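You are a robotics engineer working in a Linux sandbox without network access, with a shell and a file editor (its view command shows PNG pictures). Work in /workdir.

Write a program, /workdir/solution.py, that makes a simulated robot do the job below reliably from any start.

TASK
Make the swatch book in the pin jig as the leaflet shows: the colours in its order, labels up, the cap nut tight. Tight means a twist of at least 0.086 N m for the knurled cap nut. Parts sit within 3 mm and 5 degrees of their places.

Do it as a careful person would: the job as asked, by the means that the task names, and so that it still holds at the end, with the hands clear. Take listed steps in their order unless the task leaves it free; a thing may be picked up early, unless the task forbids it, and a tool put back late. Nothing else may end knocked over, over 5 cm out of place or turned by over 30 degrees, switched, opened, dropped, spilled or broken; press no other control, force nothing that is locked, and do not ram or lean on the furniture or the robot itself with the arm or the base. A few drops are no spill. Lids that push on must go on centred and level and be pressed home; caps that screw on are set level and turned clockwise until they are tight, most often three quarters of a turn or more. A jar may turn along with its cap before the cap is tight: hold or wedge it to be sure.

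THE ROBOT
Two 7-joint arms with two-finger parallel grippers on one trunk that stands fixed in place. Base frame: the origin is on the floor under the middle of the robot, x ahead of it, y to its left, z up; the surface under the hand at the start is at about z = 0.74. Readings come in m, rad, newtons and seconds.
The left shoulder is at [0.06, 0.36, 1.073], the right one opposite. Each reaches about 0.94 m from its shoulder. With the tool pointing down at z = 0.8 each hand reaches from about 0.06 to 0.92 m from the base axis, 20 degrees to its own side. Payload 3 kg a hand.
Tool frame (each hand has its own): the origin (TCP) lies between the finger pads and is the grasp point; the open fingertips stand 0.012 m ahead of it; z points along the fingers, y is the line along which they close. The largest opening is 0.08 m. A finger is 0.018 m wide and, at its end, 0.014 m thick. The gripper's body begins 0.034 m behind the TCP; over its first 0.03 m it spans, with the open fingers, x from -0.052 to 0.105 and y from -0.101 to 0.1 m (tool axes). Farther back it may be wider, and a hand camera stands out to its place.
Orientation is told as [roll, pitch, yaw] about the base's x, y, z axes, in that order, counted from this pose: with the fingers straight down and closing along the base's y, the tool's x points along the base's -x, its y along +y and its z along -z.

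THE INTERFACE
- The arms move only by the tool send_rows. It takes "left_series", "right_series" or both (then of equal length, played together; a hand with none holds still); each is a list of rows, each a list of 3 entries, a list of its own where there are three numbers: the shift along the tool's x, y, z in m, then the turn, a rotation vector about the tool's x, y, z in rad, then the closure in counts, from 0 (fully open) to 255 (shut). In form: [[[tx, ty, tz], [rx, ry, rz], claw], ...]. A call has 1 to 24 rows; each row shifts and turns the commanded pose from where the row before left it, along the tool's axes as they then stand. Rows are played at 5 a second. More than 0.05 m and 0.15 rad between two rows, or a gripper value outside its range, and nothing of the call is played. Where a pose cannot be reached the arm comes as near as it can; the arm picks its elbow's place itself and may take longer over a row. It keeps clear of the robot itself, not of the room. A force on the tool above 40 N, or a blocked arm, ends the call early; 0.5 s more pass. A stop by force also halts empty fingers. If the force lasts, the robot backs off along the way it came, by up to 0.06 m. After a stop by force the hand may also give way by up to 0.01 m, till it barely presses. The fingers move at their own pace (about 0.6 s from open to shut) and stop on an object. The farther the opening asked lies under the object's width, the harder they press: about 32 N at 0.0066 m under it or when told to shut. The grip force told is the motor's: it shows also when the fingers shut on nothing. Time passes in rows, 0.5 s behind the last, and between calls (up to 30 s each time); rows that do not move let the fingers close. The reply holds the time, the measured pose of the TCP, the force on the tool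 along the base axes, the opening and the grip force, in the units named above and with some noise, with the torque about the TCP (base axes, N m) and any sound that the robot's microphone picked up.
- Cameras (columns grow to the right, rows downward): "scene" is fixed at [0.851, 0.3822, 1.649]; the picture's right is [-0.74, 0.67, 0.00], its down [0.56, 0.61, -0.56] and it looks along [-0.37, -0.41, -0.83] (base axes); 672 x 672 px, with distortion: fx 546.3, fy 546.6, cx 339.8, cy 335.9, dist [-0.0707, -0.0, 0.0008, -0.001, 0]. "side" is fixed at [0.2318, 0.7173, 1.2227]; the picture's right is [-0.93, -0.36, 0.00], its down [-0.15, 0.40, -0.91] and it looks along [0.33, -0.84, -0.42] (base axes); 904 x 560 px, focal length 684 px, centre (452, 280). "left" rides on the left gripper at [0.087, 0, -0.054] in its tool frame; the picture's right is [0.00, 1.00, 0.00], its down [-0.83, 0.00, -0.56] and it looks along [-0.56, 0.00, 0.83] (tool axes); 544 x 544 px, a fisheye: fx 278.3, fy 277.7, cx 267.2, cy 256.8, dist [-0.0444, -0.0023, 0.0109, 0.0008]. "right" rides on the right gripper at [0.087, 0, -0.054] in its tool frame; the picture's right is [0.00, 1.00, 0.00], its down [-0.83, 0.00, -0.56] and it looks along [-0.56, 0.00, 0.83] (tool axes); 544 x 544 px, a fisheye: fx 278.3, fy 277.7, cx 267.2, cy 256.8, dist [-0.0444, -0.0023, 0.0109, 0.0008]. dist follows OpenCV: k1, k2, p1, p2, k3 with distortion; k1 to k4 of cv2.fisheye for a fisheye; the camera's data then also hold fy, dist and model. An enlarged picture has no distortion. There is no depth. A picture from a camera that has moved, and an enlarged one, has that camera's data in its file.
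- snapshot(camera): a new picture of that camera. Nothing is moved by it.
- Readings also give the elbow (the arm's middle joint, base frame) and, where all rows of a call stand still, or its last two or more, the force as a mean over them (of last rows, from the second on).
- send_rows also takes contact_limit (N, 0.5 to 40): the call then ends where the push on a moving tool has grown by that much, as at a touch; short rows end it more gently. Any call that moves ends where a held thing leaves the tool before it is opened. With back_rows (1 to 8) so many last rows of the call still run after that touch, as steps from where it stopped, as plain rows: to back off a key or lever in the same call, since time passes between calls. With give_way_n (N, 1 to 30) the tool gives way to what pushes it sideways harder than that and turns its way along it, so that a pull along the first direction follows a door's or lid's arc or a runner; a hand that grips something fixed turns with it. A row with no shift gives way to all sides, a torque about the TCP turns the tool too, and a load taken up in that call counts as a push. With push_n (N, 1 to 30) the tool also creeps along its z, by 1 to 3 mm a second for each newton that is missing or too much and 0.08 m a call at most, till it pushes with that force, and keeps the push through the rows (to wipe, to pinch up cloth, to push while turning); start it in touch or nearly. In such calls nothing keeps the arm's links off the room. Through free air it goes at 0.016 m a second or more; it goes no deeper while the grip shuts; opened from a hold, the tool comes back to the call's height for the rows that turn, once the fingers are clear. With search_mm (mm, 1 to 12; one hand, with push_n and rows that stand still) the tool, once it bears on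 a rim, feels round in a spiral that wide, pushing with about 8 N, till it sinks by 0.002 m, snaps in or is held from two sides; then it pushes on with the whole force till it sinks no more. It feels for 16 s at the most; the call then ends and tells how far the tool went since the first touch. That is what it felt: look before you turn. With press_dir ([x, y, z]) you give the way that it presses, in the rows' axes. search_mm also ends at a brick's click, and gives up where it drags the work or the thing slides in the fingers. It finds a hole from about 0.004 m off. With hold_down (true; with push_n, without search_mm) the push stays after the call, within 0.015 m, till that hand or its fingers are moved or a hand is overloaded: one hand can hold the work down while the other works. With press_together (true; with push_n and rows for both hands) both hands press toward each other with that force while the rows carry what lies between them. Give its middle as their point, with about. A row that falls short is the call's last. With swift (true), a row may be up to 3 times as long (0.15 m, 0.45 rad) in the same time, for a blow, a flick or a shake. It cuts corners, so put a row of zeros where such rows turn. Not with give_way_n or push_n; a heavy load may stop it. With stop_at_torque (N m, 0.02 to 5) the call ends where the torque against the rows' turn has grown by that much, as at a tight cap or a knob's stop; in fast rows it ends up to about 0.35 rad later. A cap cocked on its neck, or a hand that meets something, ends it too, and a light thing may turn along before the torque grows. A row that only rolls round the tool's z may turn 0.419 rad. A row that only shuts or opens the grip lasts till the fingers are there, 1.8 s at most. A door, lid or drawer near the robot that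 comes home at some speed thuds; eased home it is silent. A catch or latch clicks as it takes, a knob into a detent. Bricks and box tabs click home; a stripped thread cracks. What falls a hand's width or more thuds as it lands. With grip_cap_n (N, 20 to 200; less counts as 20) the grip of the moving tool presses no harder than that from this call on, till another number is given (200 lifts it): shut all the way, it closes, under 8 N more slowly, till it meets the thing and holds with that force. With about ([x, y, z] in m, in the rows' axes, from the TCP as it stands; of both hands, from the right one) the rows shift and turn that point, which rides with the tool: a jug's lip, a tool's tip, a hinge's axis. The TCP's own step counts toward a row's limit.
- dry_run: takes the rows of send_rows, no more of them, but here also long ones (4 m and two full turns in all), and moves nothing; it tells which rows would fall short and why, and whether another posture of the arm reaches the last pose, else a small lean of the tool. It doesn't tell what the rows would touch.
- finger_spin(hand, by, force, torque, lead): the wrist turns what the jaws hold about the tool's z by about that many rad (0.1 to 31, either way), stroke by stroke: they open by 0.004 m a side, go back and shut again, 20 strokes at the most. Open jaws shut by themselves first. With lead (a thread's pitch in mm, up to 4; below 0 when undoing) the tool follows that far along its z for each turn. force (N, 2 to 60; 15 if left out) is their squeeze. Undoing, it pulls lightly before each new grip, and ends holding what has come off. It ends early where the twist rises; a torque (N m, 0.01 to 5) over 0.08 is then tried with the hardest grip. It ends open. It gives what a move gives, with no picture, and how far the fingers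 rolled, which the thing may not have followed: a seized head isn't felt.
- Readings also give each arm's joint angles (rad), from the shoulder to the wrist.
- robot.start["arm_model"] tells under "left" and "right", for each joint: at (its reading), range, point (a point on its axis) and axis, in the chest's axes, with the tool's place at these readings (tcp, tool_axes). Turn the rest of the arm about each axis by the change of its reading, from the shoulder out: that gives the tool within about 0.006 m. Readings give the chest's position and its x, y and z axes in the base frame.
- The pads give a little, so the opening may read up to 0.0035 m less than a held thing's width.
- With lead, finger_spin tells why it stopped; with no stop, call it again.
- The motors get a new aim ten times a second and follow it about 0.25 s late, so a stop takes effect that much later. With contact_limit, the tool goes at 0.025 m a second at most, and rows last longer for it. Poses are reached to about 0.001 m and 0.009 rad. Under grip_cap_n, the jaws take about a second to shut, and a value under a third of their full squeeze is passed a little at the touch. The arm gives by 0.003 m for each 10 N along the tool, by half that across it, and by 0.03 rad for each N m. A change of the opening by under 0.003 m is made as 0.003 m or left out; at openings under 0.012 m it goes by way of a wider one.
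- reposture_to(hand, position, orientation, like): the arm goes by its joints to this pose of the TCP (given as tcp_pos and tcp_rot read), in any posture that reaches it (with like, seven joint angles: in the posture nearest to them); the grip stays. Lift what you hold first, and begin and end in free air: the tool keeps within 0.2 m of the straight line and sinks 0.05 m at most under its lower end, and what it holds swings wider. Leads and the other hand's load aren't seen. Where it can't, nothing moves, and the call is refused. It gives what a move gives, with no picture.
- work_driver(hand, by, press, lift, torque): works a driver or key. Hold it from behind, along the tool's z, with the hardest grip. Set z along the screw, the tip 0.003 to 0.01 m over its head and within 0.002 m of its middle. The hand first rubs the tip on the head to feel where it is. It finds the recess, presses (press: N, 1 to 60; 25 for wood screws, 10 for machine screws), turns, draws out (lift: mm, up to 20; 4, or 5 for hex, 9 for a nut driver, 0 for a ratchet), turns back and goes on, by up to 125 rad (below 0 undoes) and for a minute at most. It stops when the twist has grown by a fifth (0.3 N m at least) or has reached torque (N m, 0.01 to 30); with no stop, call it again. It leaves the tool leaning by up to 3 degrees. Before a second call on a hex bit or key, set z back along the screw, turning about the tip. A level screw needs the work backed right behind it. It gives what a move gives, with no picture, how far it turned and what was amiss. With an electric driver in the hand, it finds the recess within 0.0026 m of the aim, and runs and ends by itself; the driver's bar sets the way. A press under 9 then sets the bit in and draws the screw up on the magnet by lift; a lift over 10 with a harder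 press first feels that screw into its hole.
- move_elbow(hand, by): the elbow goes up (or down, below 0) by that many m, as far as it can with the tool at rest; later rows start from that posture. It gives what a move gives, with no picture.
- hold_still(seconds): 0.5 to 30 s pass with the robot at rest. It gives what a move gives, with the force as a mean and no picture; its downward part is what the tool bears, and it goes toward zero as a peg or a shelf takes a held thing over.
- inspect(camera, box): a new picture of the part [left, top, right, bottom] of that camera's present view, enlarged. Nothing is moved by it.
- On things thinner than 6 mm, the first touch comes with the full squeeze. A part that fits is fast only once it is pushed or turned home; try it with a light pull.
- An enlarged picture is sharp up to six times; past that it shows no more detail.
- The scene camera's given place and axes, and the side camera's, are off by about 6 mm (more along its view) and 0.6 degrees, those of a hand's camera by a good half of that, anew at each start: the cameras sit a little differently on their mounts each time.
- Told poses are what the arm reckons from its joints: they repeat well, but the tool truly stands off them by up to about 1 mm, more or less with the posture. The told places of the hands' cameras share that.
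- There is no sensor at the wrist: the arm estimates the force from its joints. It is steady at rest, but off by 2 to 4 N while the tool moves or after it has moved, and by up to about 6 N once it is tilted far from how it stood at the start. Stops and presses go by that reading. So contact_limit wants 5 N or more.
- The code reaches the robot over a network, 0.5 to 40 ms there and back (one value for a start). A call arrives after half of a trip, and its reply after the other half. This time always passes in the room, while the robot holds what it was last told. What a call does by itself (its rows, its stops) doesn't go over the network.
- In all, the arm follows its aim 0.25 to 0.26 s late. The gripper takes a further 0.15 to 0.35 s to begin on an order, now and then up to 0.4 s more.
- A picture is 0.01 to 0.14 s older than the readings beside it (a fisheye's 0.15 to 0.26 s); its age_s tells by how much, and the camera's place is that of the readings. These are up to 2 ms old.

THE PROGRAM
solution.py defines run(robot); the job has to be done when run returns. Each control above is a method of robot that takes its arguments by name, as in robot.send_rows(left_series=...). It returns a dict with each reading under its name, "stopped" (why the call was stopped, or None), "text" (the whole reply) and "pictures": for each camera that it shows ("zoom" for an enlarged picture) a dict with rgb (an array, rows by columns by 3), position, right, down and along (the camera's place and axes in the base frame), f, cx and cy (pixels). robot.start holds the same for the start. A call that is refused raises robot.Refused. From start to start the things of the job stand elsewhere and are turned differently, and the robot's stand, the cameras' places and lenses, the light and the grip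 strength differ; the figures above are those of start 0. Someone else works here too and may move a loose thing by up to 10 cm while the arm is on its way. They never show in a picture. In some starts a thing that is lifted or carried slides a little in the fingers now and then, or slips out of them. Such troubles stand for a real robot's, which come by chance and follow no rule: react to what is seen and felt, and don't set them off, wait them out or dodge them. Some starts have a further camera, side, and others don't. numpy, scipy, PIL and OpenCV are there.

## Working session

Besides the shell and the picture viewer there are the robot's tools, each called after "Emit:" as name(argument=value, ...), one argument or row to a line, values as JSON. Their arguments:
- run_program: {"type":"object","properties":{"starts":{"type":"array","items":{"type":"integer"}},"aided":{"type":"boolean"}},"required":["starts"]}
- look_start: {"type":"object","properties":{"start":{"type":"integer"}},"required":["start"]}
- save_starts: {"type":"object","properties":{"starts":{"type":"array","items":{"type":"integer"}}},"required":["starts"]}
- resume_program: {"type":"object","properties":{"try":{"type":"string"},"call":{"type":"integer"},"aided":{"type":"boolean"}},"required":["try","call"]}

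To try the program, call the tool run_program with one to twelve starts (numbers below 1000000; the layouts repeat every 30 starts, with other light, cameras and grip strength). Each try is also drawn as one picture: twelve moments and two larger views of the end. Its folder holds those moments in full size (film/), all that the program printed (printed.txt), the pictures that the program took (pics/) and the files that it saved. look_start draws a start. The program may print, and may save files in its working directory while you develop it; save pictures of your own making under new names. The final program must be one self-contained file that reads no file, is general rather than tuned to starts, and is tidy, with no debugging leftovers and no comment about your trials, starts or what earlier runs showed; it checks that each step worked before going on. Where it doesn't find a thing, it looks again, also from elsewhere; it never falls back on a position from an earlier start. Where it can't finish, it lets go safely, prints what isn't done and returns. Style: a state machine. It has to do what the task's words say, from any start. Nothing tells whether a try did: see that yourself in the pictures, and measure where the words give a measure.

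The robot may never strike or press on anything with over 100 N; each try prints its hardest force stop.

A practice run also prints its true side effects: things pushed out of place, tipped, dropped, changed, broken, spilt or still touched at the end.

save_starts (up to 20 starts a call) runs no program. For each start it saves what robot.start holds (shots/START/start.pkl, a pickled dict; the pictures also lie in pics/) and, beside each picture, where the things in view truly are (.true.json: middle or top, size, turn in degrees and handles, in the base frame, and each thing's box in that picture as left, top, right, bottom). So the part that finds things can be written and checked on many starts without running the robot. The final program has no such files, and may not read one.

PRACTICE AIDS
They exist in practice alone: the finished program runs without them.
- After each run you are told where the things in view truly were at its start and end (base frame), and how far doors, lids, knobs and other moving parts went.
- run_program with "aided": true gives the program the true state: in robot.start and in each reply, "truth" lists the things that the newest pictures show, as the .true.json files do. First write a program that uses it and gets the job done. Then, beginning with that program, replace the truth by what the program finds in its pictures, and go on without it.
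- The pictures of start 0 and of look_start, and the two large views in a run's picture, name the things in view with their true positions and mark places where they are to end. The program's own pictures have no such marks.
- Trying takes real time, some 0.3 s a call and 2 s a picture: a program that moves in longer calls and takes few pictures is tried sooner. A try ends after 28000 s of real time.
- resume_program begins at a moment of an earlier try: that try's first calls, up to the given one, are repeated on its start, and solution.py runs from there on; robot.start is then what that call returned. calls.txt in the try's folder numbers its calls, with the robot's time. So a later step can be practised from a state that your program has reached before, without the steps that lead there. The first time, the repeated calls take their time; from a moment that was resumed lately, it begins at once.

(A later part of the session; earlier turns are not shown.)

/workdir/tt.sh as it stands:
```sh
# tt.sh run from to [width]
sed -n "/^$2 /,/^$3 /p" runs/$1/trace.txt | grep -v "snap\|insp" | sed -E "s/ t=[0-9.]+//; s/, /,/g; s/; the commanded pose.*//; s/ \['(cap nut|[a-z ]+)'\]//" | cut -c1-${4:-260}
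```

Emit:
run_program(
  starts=[209,180,181,182,183,184,185,186,187,188,189,190],
)

```text
start 209: the program ran to its end; ended at 39 s after 42 calls; force stops 0; side effects: none; picture: runs/047_start209/film.png
truly, at the start (base frame, m): back cover middle [0.596, -0.319, 0.776], turned -33.0 degrees; sample board middle [0.577, 0.066, 0.755], turned -89.0 degrees; sample board middle [0.577, -0.399, 0.755], turned -92.0 degrees; sample board middle [0.732, -0.407, 0.755], turned -94.0 degrees; sample board middle [0.733, 0.07, 0.755], turned -88.0 degrees; sample board middle [0.586, -0.234, 0.755], turned -91.0 degrees; sample board middle [0.579, -0.016, 0.755], turned -89.0 degrees; sample board middle [0.737, -0.325, 0.755], turned -92.0 degrees; sample board middle [0.735, -0.012, 0.755], turned -90.0 degrees; sample board middle [0.575, 0.148, 0.755], turned -88.0 degrees; sample board middle [0.581, -0.317, 0.755], turned -92.0 degrees; sample board middle [0.731, 0.152, 0.755], turned -90.0 degrees; title cover middle [0.741, -0.243, 0.755], turned -93.0 degrees; knurled cap nut middle [0.602, -0.5, 0.746], turned -119.0 degrees; back board middle [0.607, 0.33, 0.829], turned -90.0 degrees; drying rack middle [0.655, 0.068, 0.747], turned -89.0 degrees
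truly, at the end (base frame, m): back cover middle [0.596, -0.319, 0.776], turned -33.0 degrees; sample board middle [0.577, 0.066, 0.755], turned -89.0 degrees; sample board middle [0.577, -0.399, 0.755], turned -92.0 degrees; sample board middle [0.732, -0.407, 0.755], turned -94.0 degrees; sample board middle [0.733, 0.07, 0.755], turned -88.0 degrees; sample board middle [0.586, -0.234, 0.755], turned -91.0 degrees; sample board middle [0.579, -0.016, 0.755], turned -89.0 degrees; sample board middle [0.737, -0.325, 0.755], turned -92.0 degrees; sample board middle [0.735, -0.012, 0.755], turned -90.0 degrees; sample board middle [0.575, 0.148, 0.755], turned -88.0 degrees; sample board middle [0.581, -0.317, 0.755], turned -92.0 degrees; sample board middle [0.731, 0.152, 0.755], turned -90.0 degrees; title cover middle [0.741, -0.243, 0.755], turned -93.0 degrees; knurled cap nut middle [0.602, -0.5, 0.746], turned -119.0 degrees; punched section middle [0.545, 0.33, 0.829], turned -90.0 degrees; back board middle [0.607, 0.33, 0.829], turned -90.0 degrees
back cover: the left camera's views of the jig do not agree
back cover: the left hand did not get to where it was sent
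back cover: the left hand did not get to where it was sent
back cover: the left hand did not get to where it was sent
back cover: the left hand did not get to where it was sent
back cover: the left hand did not get to where it was sent
back cover: the left hand did not get to where it was sent
back cover: the left hand did not get to where it was sent
back cover: the left hand did not get to where it was sent
Not done: back cover, grey, brown, pink, purple, blue, teal, green, yellow, orange, red, white, title cover, cap nut

start 180: the program ran to its end; ended at 685 s after 370 calls; force stops 0; side effects: none; picture: runs/047_start180/film.png
truly, at the start (base frame, m): back cover middle [0.51, -0.211, 0.775], turned 39.0 degrees; sample board middle [0.514, 0.159, 0.755], turned -87.0 degrees; sample board middle [0.54, -0.417, 0.755], turned -87.0 degrees; sample board middle [0.696, -0.409, 0.755], turned -89.0 degrees; sample board middle [0.67, 0.167, 0.755], turned -86.0 degrees; sample board middle [0.532, -0.253, 0.755], turned -88.0 degrees; sample board middle [0.518, 0.077, 0.755], turned -88.0 degrees; sample board middle [0.692, -0.327, 0.755], turned -86.0 degrees; sample board middle [0.674, 0.085, 0.755], turned -88.0 degrees; sample board middle [0.51, 0.241, 0.755], turned -87.0 degrees; sample board middle [0.536, -0.335, 0.755], turned -87.0 degrees; sample board middle [0.665, 0.249, 0.755], turned -88.0 degrees; title cover middle [0.688, -0.245, 0.755], turned -87.0 degrees; knurled cap nut middle [0.44, -0.323, 0.746], turned 71.0 degrees; stitcher flywheel middle [0.59, -0.588, 1.195], turned to -0.0 degrees (shut 0.0, open 360.0); drying rack middle [0.592, 0.163, 0.747], turned -87.0 degrees
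truly, at the end (base frame, m): back cover middle [0.628, -0.07, 0.777], turned -91.0 degrees; sample board middle [0.628, -0.07, 0.762], turned -90.0 degrees; sample board middle [0.628, -0.07, 0.764], turned -90.0 degrees; sample board middle [0.628, -0.07, 0.767], turned -91.0 degrees; sample board middle [0.628, -0.07, 0.769], turned -90.0 degrees; sample board middle [0.628, -0.07, 0.772], turned -91.0 degrees; sample board middle [0.628, -0.07, 0.774], turned -90.0 degrees; sample board middle [0.628, -0.07, 0.776], turned -91.0 degrees; sample board middle [0.628, -0.07, 0.779], turned -91.0 degrees; sample board middle [0.628, -0.07, 0.781], turned -90.0 degrees; sample board middle [0.628, -0.07, 0.784], turned -90.0 degrees; sample board middle [0.628, -0.07, 0.786], turned -90.0 degrees; title cover middle [0.628, -0.07, 0.789], turned -91.0 degrees; knurled cap nut middle [0.676, -0.07, 0.796], turned 153.0 degrees; punched section middle [0.495, 0.38, 0.829], turned -90.0 degrees; back board middle [0.557, 0.38, 0.829], turned -90.0 degrees
truly, parts that move: stitcher flywheel turns from 0 (shut) to 360 (open) degrees: -0 at the start, -0 to -0 on the way, -0 at the end; stitcher driver slides from 0 (shut) to 28 (open) mm: -0 at the start, -0 to -0 on the way, -0 at the end
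brown: it caught on the post or a pin
The swatch book is done.

start 181: the program ran to its end; ended at 735 s after 358 calls; force stops 0; side effects: none; picture: runs/047_start181/film.png
truly, at the start (base frame, m): back cover middle [0.559, -0.02, 0.776], turned 166.0 degrees; sample board middle [0.514, 0.039, 0.755], turned -93.0 degrees; sample board middle [0.508, -0.452, 0.755], turned -91.0 degrees; sample board middle [0.664, -0.457, 0.755], turned -93.0 degrees; sample board middle [0.67, 0.03, 0.755], turned -92.0 degrees; sample board middle [0.513, -0.289, 0.755], turned -92.0 degrees; sample board middle [0.51, -0.043, 0.755], turned -94.0 degrees; sample board middle [0.667, -0.375, 0.755], turned -91.0 degrees; sample board middle [0.666, -0.051, 0.755], turned -94.0 degrees; sample board middle [0.519, 0.121, 0.755], turned -93.0 degrees; sample board middle [0.511, -0.37, 0.755], turned -91.0 degrees; sample board middle [0.675, 0.112, 0.755], turned -94.0 degrees; title cover middle [0.669, -0.293, 0.755], turned -92.0 degrees; knurled cap nut middle [0.655, -0.559, 0.746], turned 50.0 degrees; drying rack middle [0.589, -0.373, 0.747], turned -92.0 degrees; stitcher flywheel middle [0.59, -0.688, 1.195], turned to -0.0 degrees (shut 0.0, open 360.0)
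truly, at the end (base frame, m): back cover middle [0.628, -0.171, 0.777], turned -90.0 degrees; sample board middle [0.628, -0.171, 0.762], turned -90.0 degrees; sample board middle [0.628, -0.171, 0.764], turned -90.0 degrees; sample board middle [0.628, -0.171, 0.767], turned -90.0 degrees; sample board middle [0.628, -0.171, 0.769], turned -90.0 degrees; sample board middle [0.628, -0.171, 0.772], turned -90.0 degrees; sample board middle [0.628, -0.171, 0.774], turned -90.0 degrees; sample board middle [0.628, -0.17, 0.776], turned -90.0 degrees; sample board middle [0.628, -0.171, 0.779], turned -90.0 degrees; sample board middle [0.628, -0.17, 0.781], turned -90.0 degrees; sample board middle [0.628, -0.171, 0.784], turned -90.0 degrees; sample board middle [0.628, -0.17, 0.786], turned -90.0 degrees; title cover middle [0.628, -0.17, 0.789], turned -90.0 degrees; knurled cap nut middle [0.677, -0.171, 0.796], turned -146.0 degrees; punched section middle [0.495, 0.28, 0.829], turned -90.0 degrees; back board middle [0.557, 0.28, 0.829], turned -90.0 degrees
truly, parts that move: stitcher flywheel turns from 0 (shut) to 360 (open) degrees: -0 at the start, -0 to -0 on the way, -0 at the end; stitcher driver slides from 0 (shut) to 28 (open) mm: -0 at the start, -0 to -0 on the way, -0 at the end
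The swatch book is done.

start 182: the program ran to its end; ended at 919 s after 492 calls; force stops 1, the hardest at 40 N; side effects: none; picture: runs/047_start182/film.png
truly, at the start (base frame, m): back cover middle [0.591, 0.116, 0.776], turned 41.0 degrees; sample board middle [0.495, 0.098, 0.755], turned -87.0 degrees; sample board middle [0.501, -0.435, 0.755], turned -86.0 degrees; sample board middle [0.656, -0.427, 0.755], turned -88.0 degrees; sample board middle [0.651, 0.106, 0.755], turned -86.0 degrees; sample board middle [0.492, -0.271, 0.755], turned -87.0 degrees; sample board middle [0.499, 0.016, 0.755], turned -88.0 degrees; sample board middle [0.652, -0.346, 0.755], turned -86.0 degrees; sample board middle [0.655, 0.024, 0.755], turned -88.0 degrees; sample board middle [0.49, 0.182, 0.755], turned -87.0 degrees; sample board middle [0.497, -0.353, 0.755], turned -87.0 degrees; sample board middle [0.647, 0.188, 0.755], turned -88.0 degrees; title cover middle [0.648, -0.264, 0.755], turned -87.0 degrees; knurled cap nut middle [0.771, -0.507, 0.746], turned 103.0 degrees; drying rack middle [0.574, -0.349, 0.747], turned -87.0 degrees; punched section middle [0.619, 0.33, 0.829], turned -90.0 degrees
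truly, at the end (base frame, m): back cover middle [0.627, -0.12, 0.777], turned -90.0 degrees; sample board middle [0.628, -0.12, 0.762], turned -90.0 degrees; sample board middle [0.627, -0.121, 0.764], turned -90.0 degrees; sample board middle [0.628, -0.121, 0.767], turned -90.0 degrees; sample board middle [0.627, -0.121, 0.769], turned -90.0 degrees; sample board middle [0.627, -0.12, 0.772], turned -90.0 degrees; sample board middle [0.628, -0.12, 0.774], turned -90.0 degrees; sample board middle [0.627, -0.12, 0.776], turned -90.0 degrees; sample board middle [0.628, -0.12, 0.779], turned -90.0 degrees; sample board middle [0.627, -0.12, 0.781], turned -90.0 degrees; sample board middle [0.628, -0.12, 0.784], turned -90.0 degrees; sample board middle [0.627, -0.12, 0.786], turned -90.0 degrees; title cover middle [0.627, -0.12, 0.789], turned -90.0 degrees; knurled cap nut middle [0.676, -0.12, 0.796], turned -85.0 degrees; punched section middle [0.495, 0.33, 0.829], turned -90.0 degrees; back board middle [0.557, 0.33, 0.829], turned -90.0 degrees
brown: it slipped out of the fingers
pink: it slipped out of the fingers
yellow: it slipped out of the fingers
yellow: the fingers did not get at it
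The swatch book is done.

start 183: the program crashed; ended at 640 s after 318 calls; force stops 0; side effects: none; picture: runs/047_start183/film.png
truly, at the start (base frame, m): back cover middle [0.356, -0.296, 0.776], turned 41.0 degrees; sample board middle [0.387, 0.102, 0.755], turned -89.0 degrees; sample board middle [0.375, -0.448, 0.755], turned -88.0 degrees; sample board middle [0.531, -0.446, 0.755], turned -90.0 degrees; sample board middle [0.543, 0.105, 0.755], turned -88.0 degrees; sample board middle [0.373, -0.284, 0.755], turned -89.0 degrees; sample board middle [0.388, 0.02, 0.755], turned -90.0 degrees; sample board middle [0.53, -0.364, 0.755], turned -88.0 degrees; sample board middle [0.544, 0.023, 0.755], turned -90.0 degrees; sample board middle [0.385, 0.184, 0.755], turned -88.0 degrees; sample board middle [0.374, -0.366, 0.755], turned -89.0 degrees; sample board middle [0.541, 0.187, 0.755], turned -90.0 degrees; title cover middle [0.529, -0.282, 0.755], turned -89.0 degrees; knurled cap nut middle [0.274, -0.137, 0.746], turned 59.0 degrees; stitcher flywheel middle [0.44, -0.638, 1.195], turned to -0.0 degrees (shut 0.0, open 360.0); drying rack middle [0.452, -0.365, 0.747], turned -89.0 degrees
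truly, at the end (base frame, m): back cover middle [0.478, -0.12, 0.777], turned -90.0 degrees; sample board middle [0.478, -0.12, 0.762], turned -90.0 degrees; sample board middle [0.478, -0.12, 0.764], turned -90.0 degrees; sample board middle [0.478, -0.12, 0.766], turned -90.0 degrees; sample board middle [0.478, -0.12, 0.769], turned -90.0 degrees; sample board middle [0.478, -0.12, 0.771], turned -90.0 degrees; sample board middle [0.478, -0.12, 0.774], turned -89.0 degrees; sample board middle [0.478, -0.12, 0.776], turned -89.0 degrees; sample board middle [0.478, -0.119, 0.779], turned -89.0 degrees; sample board middle [0.477, -0.12, 0.781], turned -89.0 degrees; sample board middle [0.454, -0.181, 0.747], turned -89.0 degrees; sample board middle [0.541, 0.187, 0.755], turned -90.0 degrees; title cover middle [0.529, -0.282, 0.755], turned -89.0 degrees; knurled cap nut middle [0.274, -0.137, 0.746], turned 59.0 degrees; leaflet middle [0.725, -0.196, 0.873], turned -92.0 degrees; drying rack middle [0.452, -0.365, 0.747], turned -89.0 degrees
truly, parts that move: stitcher flywheel turns from 0 (shut) to 360 (open) degrees: -0 at the start, -0 to -0 on the way, -0 at the end
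red: it slipped out of the fingers
red: it could not be brought within a grip
Traceback (most recent call last):
  File "solution.py", line 1643, in run
    job.run()
    ~~~~~~~^^
  File "solution.py", line 1068, in run
    state = state()
  File "solution.py", line 1632, in g
    try: return f()
                ~^^
  File "solution.py", line 1328, in approach
    self.make_plan()
    ~~~~~~~~~~~~~~^^
  File "solution.py", line 1632, in g
    try: return f()
                ~^^
  File "solution.py", line 1296, in make_plan
    resting = planner.room.resting(fit.pose) if is_board else levelled(fit.pose)
              ~~~~~~~~~~~~~~~~~~~~^^^^^^^^^^
  File "solution.py", line 877, in resting
    along, across, z = linprog((0.0, 0.0, 1.0), -places, -heights, bounds=(None, None)).x
    ^^^^^^^^^^^^^^^^
TypeError: cannot unpack non-iterable NoneType object

start 184: the program ran to its end; ended at 692 s after 379 calls; force stops 0; side effects: none; picture: runs/047_start184/film.png
truly, at the start (base frame, m): back cover middle [0.526, 0.002, 0.775], turned -156.0 degrees; sample board middle [0.538, 0.144, 0.755], turned -91.0 degrees; sample board middle [0.511, -0.359, 0.755], turned -83.0 degrees; sample board middle [0.666, -0.343, 0.755], turned -85.0 degrees; sample board middle [0.694, 0.141, 0.755], turned -90.0 degrees; sample board middle [0.495, -0.196, 0.755], turned -84.0 degrees; sample board middle [0.536, 0.062, 0.755], turned -92.0 degrees; sample board middle [0.658, -0.262, 0.755], turned -83.0 degrees; sample board middle [0.692, 0.059, 0.755], turned -92.0 degrees; sample board middle [0.54, 0.226, 0.755], turned -91.0 degrees; sample board middle [0.503, -0.277, 0.755], turned -84.0 degrees; sample board middle [0.696, 0.223, 0.755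], turned -92.0 degrees; title cover middle [0.65, -0.18, 0.755], turned -84.0 degrees; knurled cap nut middle [0.79, -0.252, 0.746], turned -39.0 degrees; punched section middle [0.619, 0.38, 0.829], turned -90.0 degrees; punched section middle [0.681, 0.38, 0.829], turned -90.0 degrees
truly, at the end (base frame, m): back cover middle [0.628, -0.07, 0.777], turned -90.0 degrees; sample board middle [0.628, -0.07, 0.762], turned -90.0 degrees; sample board middle [0.628, -0.071, 0.764], turned -90.0 degrees; sample board middle [0.628, -0.071, 0.767], turned -90.0 degrees; sample board middle [0.628, -0.071, 0.769], turned -90.0 degrees; sample board middle [0.628, -0.071, 0.772], turned -90.0 degrees; sample board middle [0.628, -0.07, 0.774], turned -90.0 degrees; sample board middle [0.628, -0.07, 0.776], turned -90.0 degrees; sample board middle [0.628, -0.07, 0.779], turned -90.0 degrees; sample board middle [0.628, -0.07, 0.781], turned -90.0 degrees; sample board middle [0.628, -0.071, 0.784], turned -90.0 degrees; sample board middle [0.628, -0.071, 0.786], turned -90.0 degrees; title cover middle [0.628, -0.071, 0.789], turned -90.0 degrees; knurled cap nut middle [0.677, -0.071, 0.796], turned -29.0 degrees; punched section middle [0.495, 0.38, 0.829], turned -90.0 degrees; back board middle [0.557, 0.38, 0.829], turned -90.0 degrees
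orange: it slipped out of the fingers
The swatch book is done.

start 185: the program ran to its end; ended at 721 s after 386 calls; force stops 0; side effects: none; picture: runs/047_start185/film.png
truly, at the start (base frame, m): back cover middle [0.492, 0.202, 0.776], turned -90.0 degrees; sample board middle [0.471, 0.137, 0.755], turned -81.0 degrees; sample board middle [0.468, -0.366, 0.755], turned -90.0 degrees; sample board middle [0.624, -0.369, 0.755], turned -92.0 degrees; sample board middle [0.625, 0.161, 0.755], turned -80.0 degrees; sample board middle [0.47, -0.202, 0.755], turned -91.0 degrees; sample board middle [0.483, 0.056, 0.755], turned -82.0 degrees; sample board middle [0.625, -0.287, 0.755], turned -90.0 degrees; sample board middle [0.637, 0.08, 0.755], turned -82.0 degrees; sample board middle [0.459, 0.218, 0.755], turned -81.0 degrees; sample board middle [0.469, -0.284, 0.755], turned -90.0 degrees; sample board middle [0.613, 0.242, 0.755], turned -82.0 degrees; title cover middle [0.626, -0.205, 0.755], turned -91.0 degrees; knurled cap nut middle [0.411, -0.432, 0.746], turned 86.0 degrees; punched section middle [0.569, 0.38, 0.829], turned -90.0 degrees; back board middle [0.507, 0.38, 0.829], turned -90.0 degrees
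truly, at the end (base frame, m): back cover middle [0.578, -0.07, 0.777], turned -91.0 degrees; sample board middle [0.578, -0.07, 0.762], turned -91.0 degrees; sample board middle [0.577, -0.07, 0.764], turned -90.0 degrees; sample board middle [0.577, -0.07, 0.767], turned -91.0 degrees; sample board middle [0.577, -0.07, 0.769], turned -91.0 degrees; sample board middle [0.578, -0.07, 0.772], turned -90.0 degrees; sample board middle [0.578, -0.071, 0.774], turned -91.0 degrees; sample board middle [0.578, -0.071, 0.776], turned -91.0 degrees; sample board middle [0.578, -0.07, 0.779], turned -91.0 degrees; sample board middle [0.577, -0.07, 0.781], turned -90.0 degrees; sample board middle [0.578, -0.07, 0.784], turned -90.0 degrees; sample board middle [0.577, -0.07, 0.786], turned -90.0 degrees; title cover middle [0.577, -0.07, 0.789], turned -91.0 degrees; knurled cap nut middle [0.626, -0.071, 0.796], turned 151.0 degrees; punched section middle [0.445, 0.38, 0.829], turned -90.0 degrees; back board middle [0.507, 0.38, 0.829], turned -90.0 degrees
truly, parts that move: stitcher flywheel turns from 0 (shut) to 360 (open) degrees: -0 at the start, -0 to -0 on the way, -0 at the end
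purple: it slipped out of the fingers
white: it slipped out of the fingers
white: it slipped out of the fingers
The swatch book is done.

start 186: the program ran to its end; ended at 754 s after 403 calls; force stops 0; side effects: none; picture: runs/047_start186/film.png
truly, at the start (base frame, m): back cover middle [0.534, -0.241, 0.776], turned 9.0 degrees; sample board middle [0.473, 0.179, 0.755], turned -95.0 degrees; sample board middle [0.516, -0.403, 0.755], turned -94.0 degrees; sample board middle [0.671, -0.416, 0.755], turned -96.0 degrees; sample board middle [0.628, 0.164, 0.755], turned -94.0 degrees; sample board middle [0.529, -0.24, 0.755], turned -95.0 degrees; sample board middle [0.465, 0.097, 0.755], turned -96.0 degrees; sample board middle [0.678, -0.335, 0.755], turned -94.0 degrees; sample board middle [0.62, 0.083, 0.755], turned -96.0 degrees; sample board middle [0.48, 0.26, 0.755], turned -95.0 degrees; sample board middle [0.522, -0.321, 0.755], turned -94.0 degrees; sample board middle [0.636, 0.246, 0.755], turned -96.0 degrees; title cover middle [0.685, -0.253, 0.755], turned -95.0 degrees; knurled cap nut middle [0.393, -0.241, 0.746], turned -164.0 degrees; drying rack middle [0.55, 0.172, 0.747], turned -95.0 degrees; drying rack middle [0.6, -0.328, 0.747], turned -95.0 degrees
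truly, at the end (base frame, m): back cover middle [0.578, -0.07, 0.777], turned -90.0 degrees; sample board middle [0.578, -0.07, 0.762], turned -90.0 degrees; sample board middle [0.577, -0.07, 0.764], turned -90.0 degrees; sample board middle [0.577, -0.071, 0.767], turned -90.0 degrees; sample board middle [0.577, -0.07, 0.769], turned -90.0 degrees; sample board middle [0.577, -0.07, 0.772], turned -90.0 degrees; sample board middle [0.577, -0.07, 0.774], turned -90.0 degrees; sample board middle [0.578, -0.071, 0.776], turned -90.0 degrees; sample board middle [0.577, -0.071, 0.779], turned -90.0 degrees; sample board middle [0.577, -0.07, 0.781], turned -90.0 degrees; sample board middle [0.578, -0.07, 0.784], turned -90.0 degrees; sample board middle [0.578, -0.07, 0.786], turned -90.0 degrees; title cover middle [0.577, -0.07, 0.789], turned -90.0 degrees; knurled cap nut middle [0.626, -0.07, 0.796], turned -84.0 degrees; punched section middle [0.445, 0.38, 0.829], turned -90.0 degrees; back board middle [0.507, 0.38, 0.829], turned -90.0 degrees
truly, parts that move: stitcher flywheel turns from 0 (shut) to 360 (open) degrees: -0 at the start, -0 to -0 on the way, -0 at the end
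purple: it caught on the post or a pin
red: it slipped out of the fingers
The swatch book is done.

start 187: the program ran to its end; ended at 805 s after 434 calls; force stops 0; side effects: none; picture: runs/047_start187/film.png
truly, at the start (base frame, m): back cover middle [0.337, -0.34, 0.776], turned 170.0 degrees; sample board middle [0.368, 0.176, 0.755], turned -88.0 degrees; sample board middle [0.378, -0.361, 0.755], turned -96.0 degrees; sample board middle [0.533, -0.38, 0.755], turned -98.0 degrees; sample board middle [0.524, 0.18, 0.755], turned -87.0 degrees; sample board middle [0.398, -0.198, 0.755], turned -97.0 degrees; sample board middle [0.37, 0.094, 0.755], turned -89.0 degrees; sample board middle [0.543, -0.298, 0.755], turned -96.0 degrees; sample board middle [0.526, 0.098, 0.755], turned -89.0 degrees; sample board middle [0.366, 0.257, 0.755], turned -88.0 degrees; sample board middle [0.388, -0.28, 0.755], turned -96.0 degrees; sample board middle [0.522, 0.262, 0.755], turned -89.0 degrees; title cover middle [0.553, -0.217, 0.755], turned -97.0 degrees; knurled cap nut middle [0.649, -0.434, 0.746], turned 12.0 degrees; stitcher flywheel middle [0.44, -0.588, 1.195], turned to -0.0 degrees (shut 0.0, open 360.0); drying rack middle [0.466, -0.289, 0.747], turned -97.0 degrees
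truly, at the end (base frame, m): back cover middle [0.479, -0.07, 0.777], turned -90.0 degrees; sample board middle [0.478, -0.07, 0.762], turned -90.0 degrees; sample board middle [0.478, -0.07, 0.764], turned -89.0 degrees; sample board middle [0.479, -0.07, 0.767], turned -89.0 degrees; sample board middle [0.478, -0.07, 0.769], turned -90.0 degrees; sample board middle [0.478, -0.07, 0.772], turned -89.0 degrees; sample board middle [0.478, -0.07, 0.774], turned -89.0 degrees; sample board middle [0.478, -0.07, 0.776], turned -90.0 degrees; sample board middle [0.478, -0.07, 0.779], turned -89.0 degrees; sample board middle [0.478, -0.07, 0.781], turned -90.0 degrees; sample board middle [0.478, -0.07, 0.784], turned -89.0 degrees; sample board middle [0.479, -0.07, 0.786], turned -90.0 degrees; title cover middle [0.478, -0.07, 0.789], turned -90.0 degrees; knurled cap nut middle [0.527, -0.07, 0.796], turned 92.0 degrees; back board middle [0.407, 0.38, 0.829], turned -90.0 degrees; punched section middle [0.345, 0.38, 0.829], turned -90.0 degrees
truly, parts that move: stitcher flywheel turns from 0 (shut) to 360 (open) degrees: -0 at the start, -0 to -0 on the way, -0 at the end
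cap nut: it does not get tight
The swatch book is done.

start 188: the program ran to its end; ended at 846 s after 489 calls; force stops 3, the hardest at 40 N; side effects: none; picture: runs/047_start188/film.png
truly, at the start (base frame, m): back cover middle [0.514, 0.214, 0.776], turned -94.0 degrees; sample board middle [0.449, 0.169, 0.755], turned -87.0 degrees; sample board middle [0.451, -0.356, 0.755], turned -93.0 degrees; sample board middle [0.607, -0.367, 0.755], turned -95.0 degrees; sample board middle [0.605, 0.177, 0.755], turned -86.0 degrees; sample board middle [0.463, -0.192, 0.755], turned -94.0 degrees; sample board middle [0.453, 0.087, 0.755], turned -88.0 degrees; sample board middle [0.613, -0.286, 0.755], turned -93.0 degrees; sample board middle [0.609, 0.095, 0.755], turned -88.0 degrees; sample board middle [0.445, 0.251, 0.755], turned -87.0 degrees; sample board middle [0.457, -0.274, 0.755], turned -94.0 degrees; sample board middle [0.6, 0.259, 0.755], turned -88.0 degrees; title cover middle [0.619, -0.204, 0.755], turned -94.0 degrees; knurled cap nut middle [0.458, -0.449, 0.746], turned 109.0 degrees; punched section middle [0.569, 0.38, 0.829], turned -90.0 degrees; back board middle [0.507, 0.38, 0.829], turned -90.0 degrees
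truly, at the end (base frame, m): back cover middle [0.578, -0.07, 0.777], turned -91.0 degrees; sample board middle [0.577, -0.07, 0.762], turned -91.0 degrees; sample board middle [0.577, -0.07, 0.764], turned -91.0 degrees; sample board middle [0.577, -0.07, 0.767], turned -91.0 degrees; sample board middle [0.578, -0.07, 0.769], turned -91.0 degrees; sample board middle [0.578, -0.07, 0.772], turned -90.0 degrees; sample board middle [0.578, -0.07, 0.774], turned -90.0 degrees; sample board middle [0.578, -0.07, 0.776], turned -90.0 degrees; sample board middle [0.578, -0.071, 0.779], turned -91.0 degrees; sample board middle [0.578, -0.07, 0.781], turned -90.0 degrees; sample board middle [0.578, -0.07, 0.784], turned -90.0 degrees; sample board middle [0.578, -0.07, 0.786], turned -90.0 degrees; title cover middle [0.578, -0.07, 0.789], turned -91.0 degrees; knurled cap nut middle [0.626, -0.071, 0.796], turned -170.0 degrees; punched section middle [0.445, 0.38, 0.829], turned -90.0 degrees; back board middle [0.507, 0.38, 0.829], turned -90.0 degrees
truly, parts that move: stitcher flywheel turns from 0 (shut) to 360 (open) degrees: -0 at the start, -0 to -0 on the way, -0 at the end
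green: it caught on the post or a pin
green: it caught on the post or a pin
green: it caught on the post or a pin
green: it caught on the post or a pin
green: it caught on the post or a pin
green: it caught on the post or a pin
green: it caught on the post or a pin
green: it caught on the post or a pin
cap nut: the right hand did not get to where it was sent
cap nut: the right hand did not get to where it was sent
cap nut: the right hand did not get to where it was sent
cap nut: the right hand did not get to where it was sent
cap nut: the right hand did not get to where it was sent
The swatch book is done.

start 189: the program ran to its end; ended at 725 s after 392 calls; force stops 0; side effects: none; picture: runs/047_start189/film.png
truly, at the start (base frame, m): back cover middle [0.391, 0.125, 0.776], turned 103.0 degrees; sample board middle [0.416, 0.11, 0.755], turned -92.0 degrees; sample board middle [0.418, -0.432, 0.755], turned -82.0 degrees; sample board middle [0.573, -0.412, 0.755], turned -84.0 degrees; sample board middle [0.572, 0.104, 0.755], turned -91.0 degrees; sample board middle [0.397, -0.269, 0.755], turned -83.0 degrees; sample board middle [0.413, 0.028, 0.755], turned -93.0 degrees; sample board middle [0.562, -0.331, 0.755], turned -82.0 degrees; sample board middle [0.569, 0.022, 0.755], turned -93.0 degrees; sample board middle [0.42, 0.192, 0.755], turned -92.0 degrees; sample board middle [0.408, -0.351, 0.755], turned -82.0 degrees; sample board middle [0.575, 0.186, 0.755], turned -93.0 degrees; title cover middle [0.552, -0.249, 0.755], turned -83.0 degrees; knurled cap nut middle [0.705, -0.243, 0.746], turned -125.0 degrees; drying rack middle [0.494, 0.107, 0.747], turned -92.0 degrees; leaflet middle [0.77, 0.017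, 0.873], turned -90.0 degrees
truly, at the end (base frame, m): back cover middle [0.529, -0.12, 0.777], turned -90.0 degrees; sample board middle [0.528, -0.12, 0.762], turned -90.0 degrees; sample board middle [0.528, -0.121, 0.764], turned -90.0 degrees; sample board middle [0.529, -0.12, 0.767], turned -90.0 degrees; sample board middle [0.529, -0.12, 0.769], turned -90.0 degrees; sample board middle [0.529, -0.121, 0.772], turned -90.0 degrees; sample board middle [0.529, -0.12, 0.774], turned -90.0 degrees; sample board middle [0.529, -0.121, 0.776], turned -90.0 degrees; sample board middle [0.529, -0.121, 0.779], turned -90.0 degrees; sample board middle [0.529, -0.12, 0.781], turned -90.0 degrees; sample board middle [0.529, -0.12, 0.784], turned -90.0 degrees; sample board middle [0.529, -0.12, 0.786], turned -90.0 degrees; title cover middle [0.529, -0.121, 0.789], turned -90.0 degrees; knurled cap nut middle [0.577, -0.12, 0.796], turned -143.0 degrees; back board middle [0.457, 0.33, 0.829], turned -90.0 degrees; punched section middle [0.395, 0.33, 0.829], turned -90.0 degrees
The swatch book is done.

start 190: the program ran to its end; ended at 745 s after 410 calls; force stops 0; side effects: none; picture: runs/047_start190/film.png
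truly, at the start (base frame, m): back cover middle [0.632, 0.016, 0.776], turned 27.0 degrees; sample board middle [0.476, 0.142, 0.755], turned -96.0 degrees; sample board middle [0.458, -0.337, 0.755], turned -95.0 degrees; sample board middle [0.614, -0.352, 0.755], turned -97.0 degrees; sample board middle [0.631, 0.127, 0.755], turned -95.0 degrees; sample board middle [0.475, -0.174, 0.755], turned -96.0 degrees; sample board middle [0.468, 0.06, 0.755], turned -96.0 degrees; sample board middle [0.622, -0.271, 0.755], turned -95.0 degrees; sample board middle [0.623, 0.045, 0.755], turned -97.0 degrees; sample board middle [0.483, 0.224, 0.755], turned -95.0 degrees; sample board middle [0.467, -0.255, 0.755], turned -95.0 degrees; sample board middle [0.639, 0.209, 0.755], turned -97.0 degrees; title cover middle [0.63, -0.189, 0.755], turned -96.0 degrees; knurled cap nut middle [0.519, -0.437, 0.746], turned 118.0 degrees; drying rack middle [0.544, -0.263, 0.747], turned -96.0 degrees; drying rack middle [0.553, 0.135, 0.747], turned -96.0 degrees
truly, at the end (base frame, m): back cover middle [0.579, -0.07, 0.777], turned -90.0 degrees; sample board middle [0.578, -0.07, 0.762], turned -90.0 degrees; sample board middle [0.578, -0.071, 0.764], turned -90.0 degrees; sample board middle [0.578, -0.07, 0.767], turned -90.0 degrees; sample board middle [0.578, -0.07, 0.769], turned -90.0 degrees; sample board middle [0.578, -0.07, 0.772], turned -90.0 degrees; sample board middle [0.578, -0.07, 0.774], turned -90.0 degrees; sample board middle [0.578, -0.071, 0.776], turned -90.0 degrees; sample board middle [0.578, -0.071, 0.779], turned -90.0 degrees; sample board middle [0.578, -0.07, 0.781], turned -90.0 degrees; sample board middle [0.578, -0.07, 0.784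], turned -90.0 degrees; sample board middle [0.578, -0.07, 0.786], turned -90.0 degrees; title cover middle [0.578, -0.07, 0.789], turned -90.0 degrees; knurled cap nut middle [0.627, -0.07, 0.796], turned -162.0 degrees; punched section middle [0.445, 0.38, 0.829], turned -90.0 degrees; back board middle [0.507, 0.38, 0.829], turned -90.0 degrees
truly, parts that move: stitcher flywheel turns from 0 (shut) to 360 (open) degrees: -0 at the start, -0 to -0 on the way, -0 at the end
blue: it slipped out of the fingers
green: it slipped out of the fingers
The swatch book is done.
```

```bash
cd /workdir && grep -v "snap\|insp" runs/047_start209/trace.txt | sed -E "s/ t=[0-9.]+//; s/, /,/g; s/; the commanded pose.*//" | cut -c1-260 | head -36; grep -n "def calibrate" -A45 src/c_find.py src/b_view.py | cut -d- -f3- | head -70
```

```text
0 star r  p=[403.5,-357.6,1084.1] r=[0.0,0.002,0.0] w=0.0799 g=0.1 F=[0.0,0.0,0.0] q=[0.0,-0.7,-0.0,2.7,-0.0,1.2,0.0]
  # == locate_jig ['back cover']
1 send l  p=[591.9,122.5,1004.4] r=[0.0,0.0,0.0] w=0.0799 g=0.0 F=[0.1,0.0,-0.1] q=[0.3,0.2,0.1,2.0,-0.0,0.9,0.4]
3 send l  p=[671.8,122.5,1034.0] r=[0.0,0.0,0.0] w=0.0799 g=0.0 F=[-1.3,0.3,-0.5] q=[0.3,0.4,0.1,1.7,-0.0,1.1,0.4]
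5 send l  p=[551.8,122.6,1034.6] r=[0.0,0.0,0.0] w=0.0799 g=0.0 F=[0.4,0.5,0.1] q=[0.3,0.0,0.1,2.1,-0.0,1.0,0.5]
7 send l  p=[591.9,122.5,1004.1] r=[0.0,0.0,0.0] w=0.0799 g=0.0 F=[-0.2,-0.3,-0.2] q=[0.3,0.2,0.1,2.0,-0.0,0.9,0.4]
9 send r  p=[403.5,-357.7,1084.1] r=[0.0,0.002,-0.002] w=0.0799 g=0.0 F=[1.4,-3.2,-2.0] q=[0.0,-0.7,-0.0,2.7,-0.0,1.2,0.0]
  # == calibrate_cameras ['back cover']
11 send r  p=[450.0,-439.8,1008.1] r=[0.003,0.002,0.0] w=0.0799 g=0.2 F=[1.9,-0.5,-1.3] q=[-0.1,-0.4,-0.1,2.6,-0.1,0.9,-0.2]
12 send l  p=[670.7,-129.4,848.3] r=[0.0,-0.101,0.882] w=0.0799 g=0.1 F=[0.3,0.3,0.6] q=[0.7,1.1,-0.0,1.0,-0.1,1.1,1.6]
14 send l  p=[670.5,-128.9,848.4] r=[0.003,-0.101,-1.318] w=0.0799 g=0.0 F=[0.0,-0.5,1.0] q=[0.4,1.0,0.4,1.1,-0.3,1.0,-0.5]
16 send l  p=[670.5,-129.2,848.5] r=[-0.002,-0.098,-0.021] w=0.0799 g=0.1 F=[-0.7,-0.6,0.8] q=[0.6,1.0,0.1,1.1,-0.2,0.9,0.8]
  # calibrate None
  # SETBACK the left camera's views of the jig do not agree
  # == recover ['back cover']
  # == locate_jig ['back cover']
18 send l  p=[670.4,-129.2,848.5] r=[-0.002,-0.098,-0.021] w=0.0799 g=0.0 F=[-0.7,-0.7,0.9] q=[0.6,1.0,0.1,1.1,-0.2,0.9,0.8]
20 send l  p=[723.6,-128.1,868.3] r=[0.002,-0.101,-0.021] w=0.0799 g=0.1 F=[0.0,0.0,-0.7] q=[0.6,1.3,0.1,0.5,-0.1,1.3,0.7] !! ['left hand out of reach,approached as far as the arm can: row 3 (row 3: the arm is stretched; short by 0.029 m and 0.0 rad)']
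  # SETBACK the left hand did not get to where it was sent
  # == recover ['back cover']
  # == locate_jig ['back cover']
21 send l  p=[723.5,-128.2,868.3] r=[0.002,-0.101,-0.021] w=0.0799 g=0.1 F=[-0.1,0.0,-0.7] q=[0.6,1.3,0.1,0.5,-0.1,1.3,0.7]
23 send l  p=[723.5,-128.2,868.3] r=[0.002,-0.101,-0.021] w=0.0799 g=0.1 F=[0.0,0.0,-0.6] q=[0.6,1.3,0.1,0.5,-0.1,1.3,0.7] !! ['left hand out of reach,approached as far as the arm can: row 1 (row 1: the arm is stretched; short by 0.028 m and 0.0 rad)']
  # SETBACK the left hand did not get to where it was sent
  # == recover ['back cover']
  # == locate_jig ['back cover']
24 send l  p=[723.5,-128.2,868.3] r=[0.002,-0.101,-0.021] w=0.0799 g=0.0 F=[0.0,0.0,-0.6] q=[0.6,1.3,0.1,0.5,-0.1,1.3,0.7]
26 send l  p=[724.2,-127.1,868.6] r=[0.002,-0.099,-0.021] w=0.0799 g=0.0 F=[0.1,0.2,-0.7] q=[0.6,1.3,0.1,0.5,-0.1,1.3,0.7] !! ['left hand out of reach,approached as far as the arm can: row 1 (row 1: the arm is stretched; short by 0.028 m and 0.0 rad)']
  # SETBACK the left hand did not get to where it was sent
  # == recover ['back cover']
  # == locate_jig ['back cover']
27 send l  p=[724.1,-127.2,868.6] r=[0.002,-0.101,-0.021] w=0.0799 g=0.0 F=[0.1,0.2,-0.7] q=[0.6,1.3,0.1,0.5,-0.1,1.3,0.7]
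29 send l  p=[725.1,-126.3,869.7] r=[0.002,-0.099,-0.021] w=0.0799 g=0.0 F=[-1.2,0.3,0.1] q=[0.6,1.3,0.1,0.5,-0.1,1.3,0.7] !! ['left hand out of reach,approached as far as the arm can: row 1 (row 1: the arm is stretched; short by 0.028 m and 0.0 rad)']
  # SETBACK the left hand did not get to where it was sent
  # == recover ['back cover']
  # == locate_jig ['back cover']
src/c_find.py:14:def calibrate(views, jig):
    """The camera's true place in the hand and the jig's pose, from several views of its plate."""
    fits = [fit_outline(view, PLATE, jig, PLATE_BLUE, (0.02, 0.02, 0.01, 0.01, 0.01, 0.05), (30, 20, 10, 5, 3))
            for view in views]
    if min(fit.support for fit in fits) < 0.55:
        return None
    traces = [trace_edges(view, PLATE, fit.pose, fit.colour, 3) for view, fit in zip(views, fits)]

    def misses(x):
        return np.concatenate([edges.misses(jig @ nudge(x[6:]), edges.view.pose @ nudge(x[:6]))
                               for edges in traces])

    spreads = (0.004, 0.004, 0.008, 0.006, 0.006, 0.006, 0.03, 0.03, 0.0001, 0.0001, 0.0001, 0.1)
    x = minimise(misses, minimise(misses, np.zeros(12), spreads, 5.0), spreads, 1.0)
    if np.median(np.abs(misses(x))) > 1.0:
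        return None
    return inverse(views[0].hand_pose) @ views[0].pose @ nudge(x[:6]), jig @ nudge(x[6:])


def find_leaflet(view, jig):
    """The sheet that leans behind the jig; its x points up the page, its y to the page's left."""
    lean = pose_at(pitch=-LEAFLET_SLOPE) @ pose_at((LEAFLET_HEIGHT / 2, 0.0, 0.0))
    paper = (likeness(view.colour, PAPER) * view.open).astype(np.float32)
    inside = LEAFLET.within[::2]
    outside = (2 * LEAFLET.points - LEAFLET.within)[::2]
    feet = grid(jig[0, 3] + np.arange(0.1, 0.3, 0.006), jig[1, 3] + np.arange(-0.15, 0.15, 0.008), BENCH_Z)
    feet = feet.reshape(-1, 1, 3)
    guesses = []
    for yaw in np.radians(np.arange(-18, 19, 3)):
        turned = pose_at(yaw=yaw) @ lean
        score = np.mean(look_up(paper, view.project(feet + transform(turned, inside)))
                        - look_up(paper, view.project(feet + transform(turned, outside))), axis=1)
        guesses.append((score.max(), shifted(turned, feet[score.argmax(), 0])))
    guess = max(guesses, key=lambda scored: scored[0])[1]
    fit = fit_outline(view, LEAFLET, guess, PAPER, (0.01, 0.02, 0.01, 0.05, 0.03, 0.03), (8, 5, 3))
    return fit if fit.support > 0.6 else None


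def read_order(view, leaflet):
    """The swatches in the order of the leaflet's steps, which stand six to a row from the third on."""
    colours = []
    for step in range(2, 2 + len(SWATCHES)):
        row, column = divmod(step, 6)
        x, y = LEAFLET_HEIGHT * (0.272 - 0.29 * row), LEAFLET_WIDTH * (0.388 - 0.1595 * column)
        patch = grid(x + np.linspace(-0.002, 0.002, 3), y + np.linspace(-0.005, 0.005, 7))
        colours.append(view.median(transform(leaflet.pose, patch)))
```

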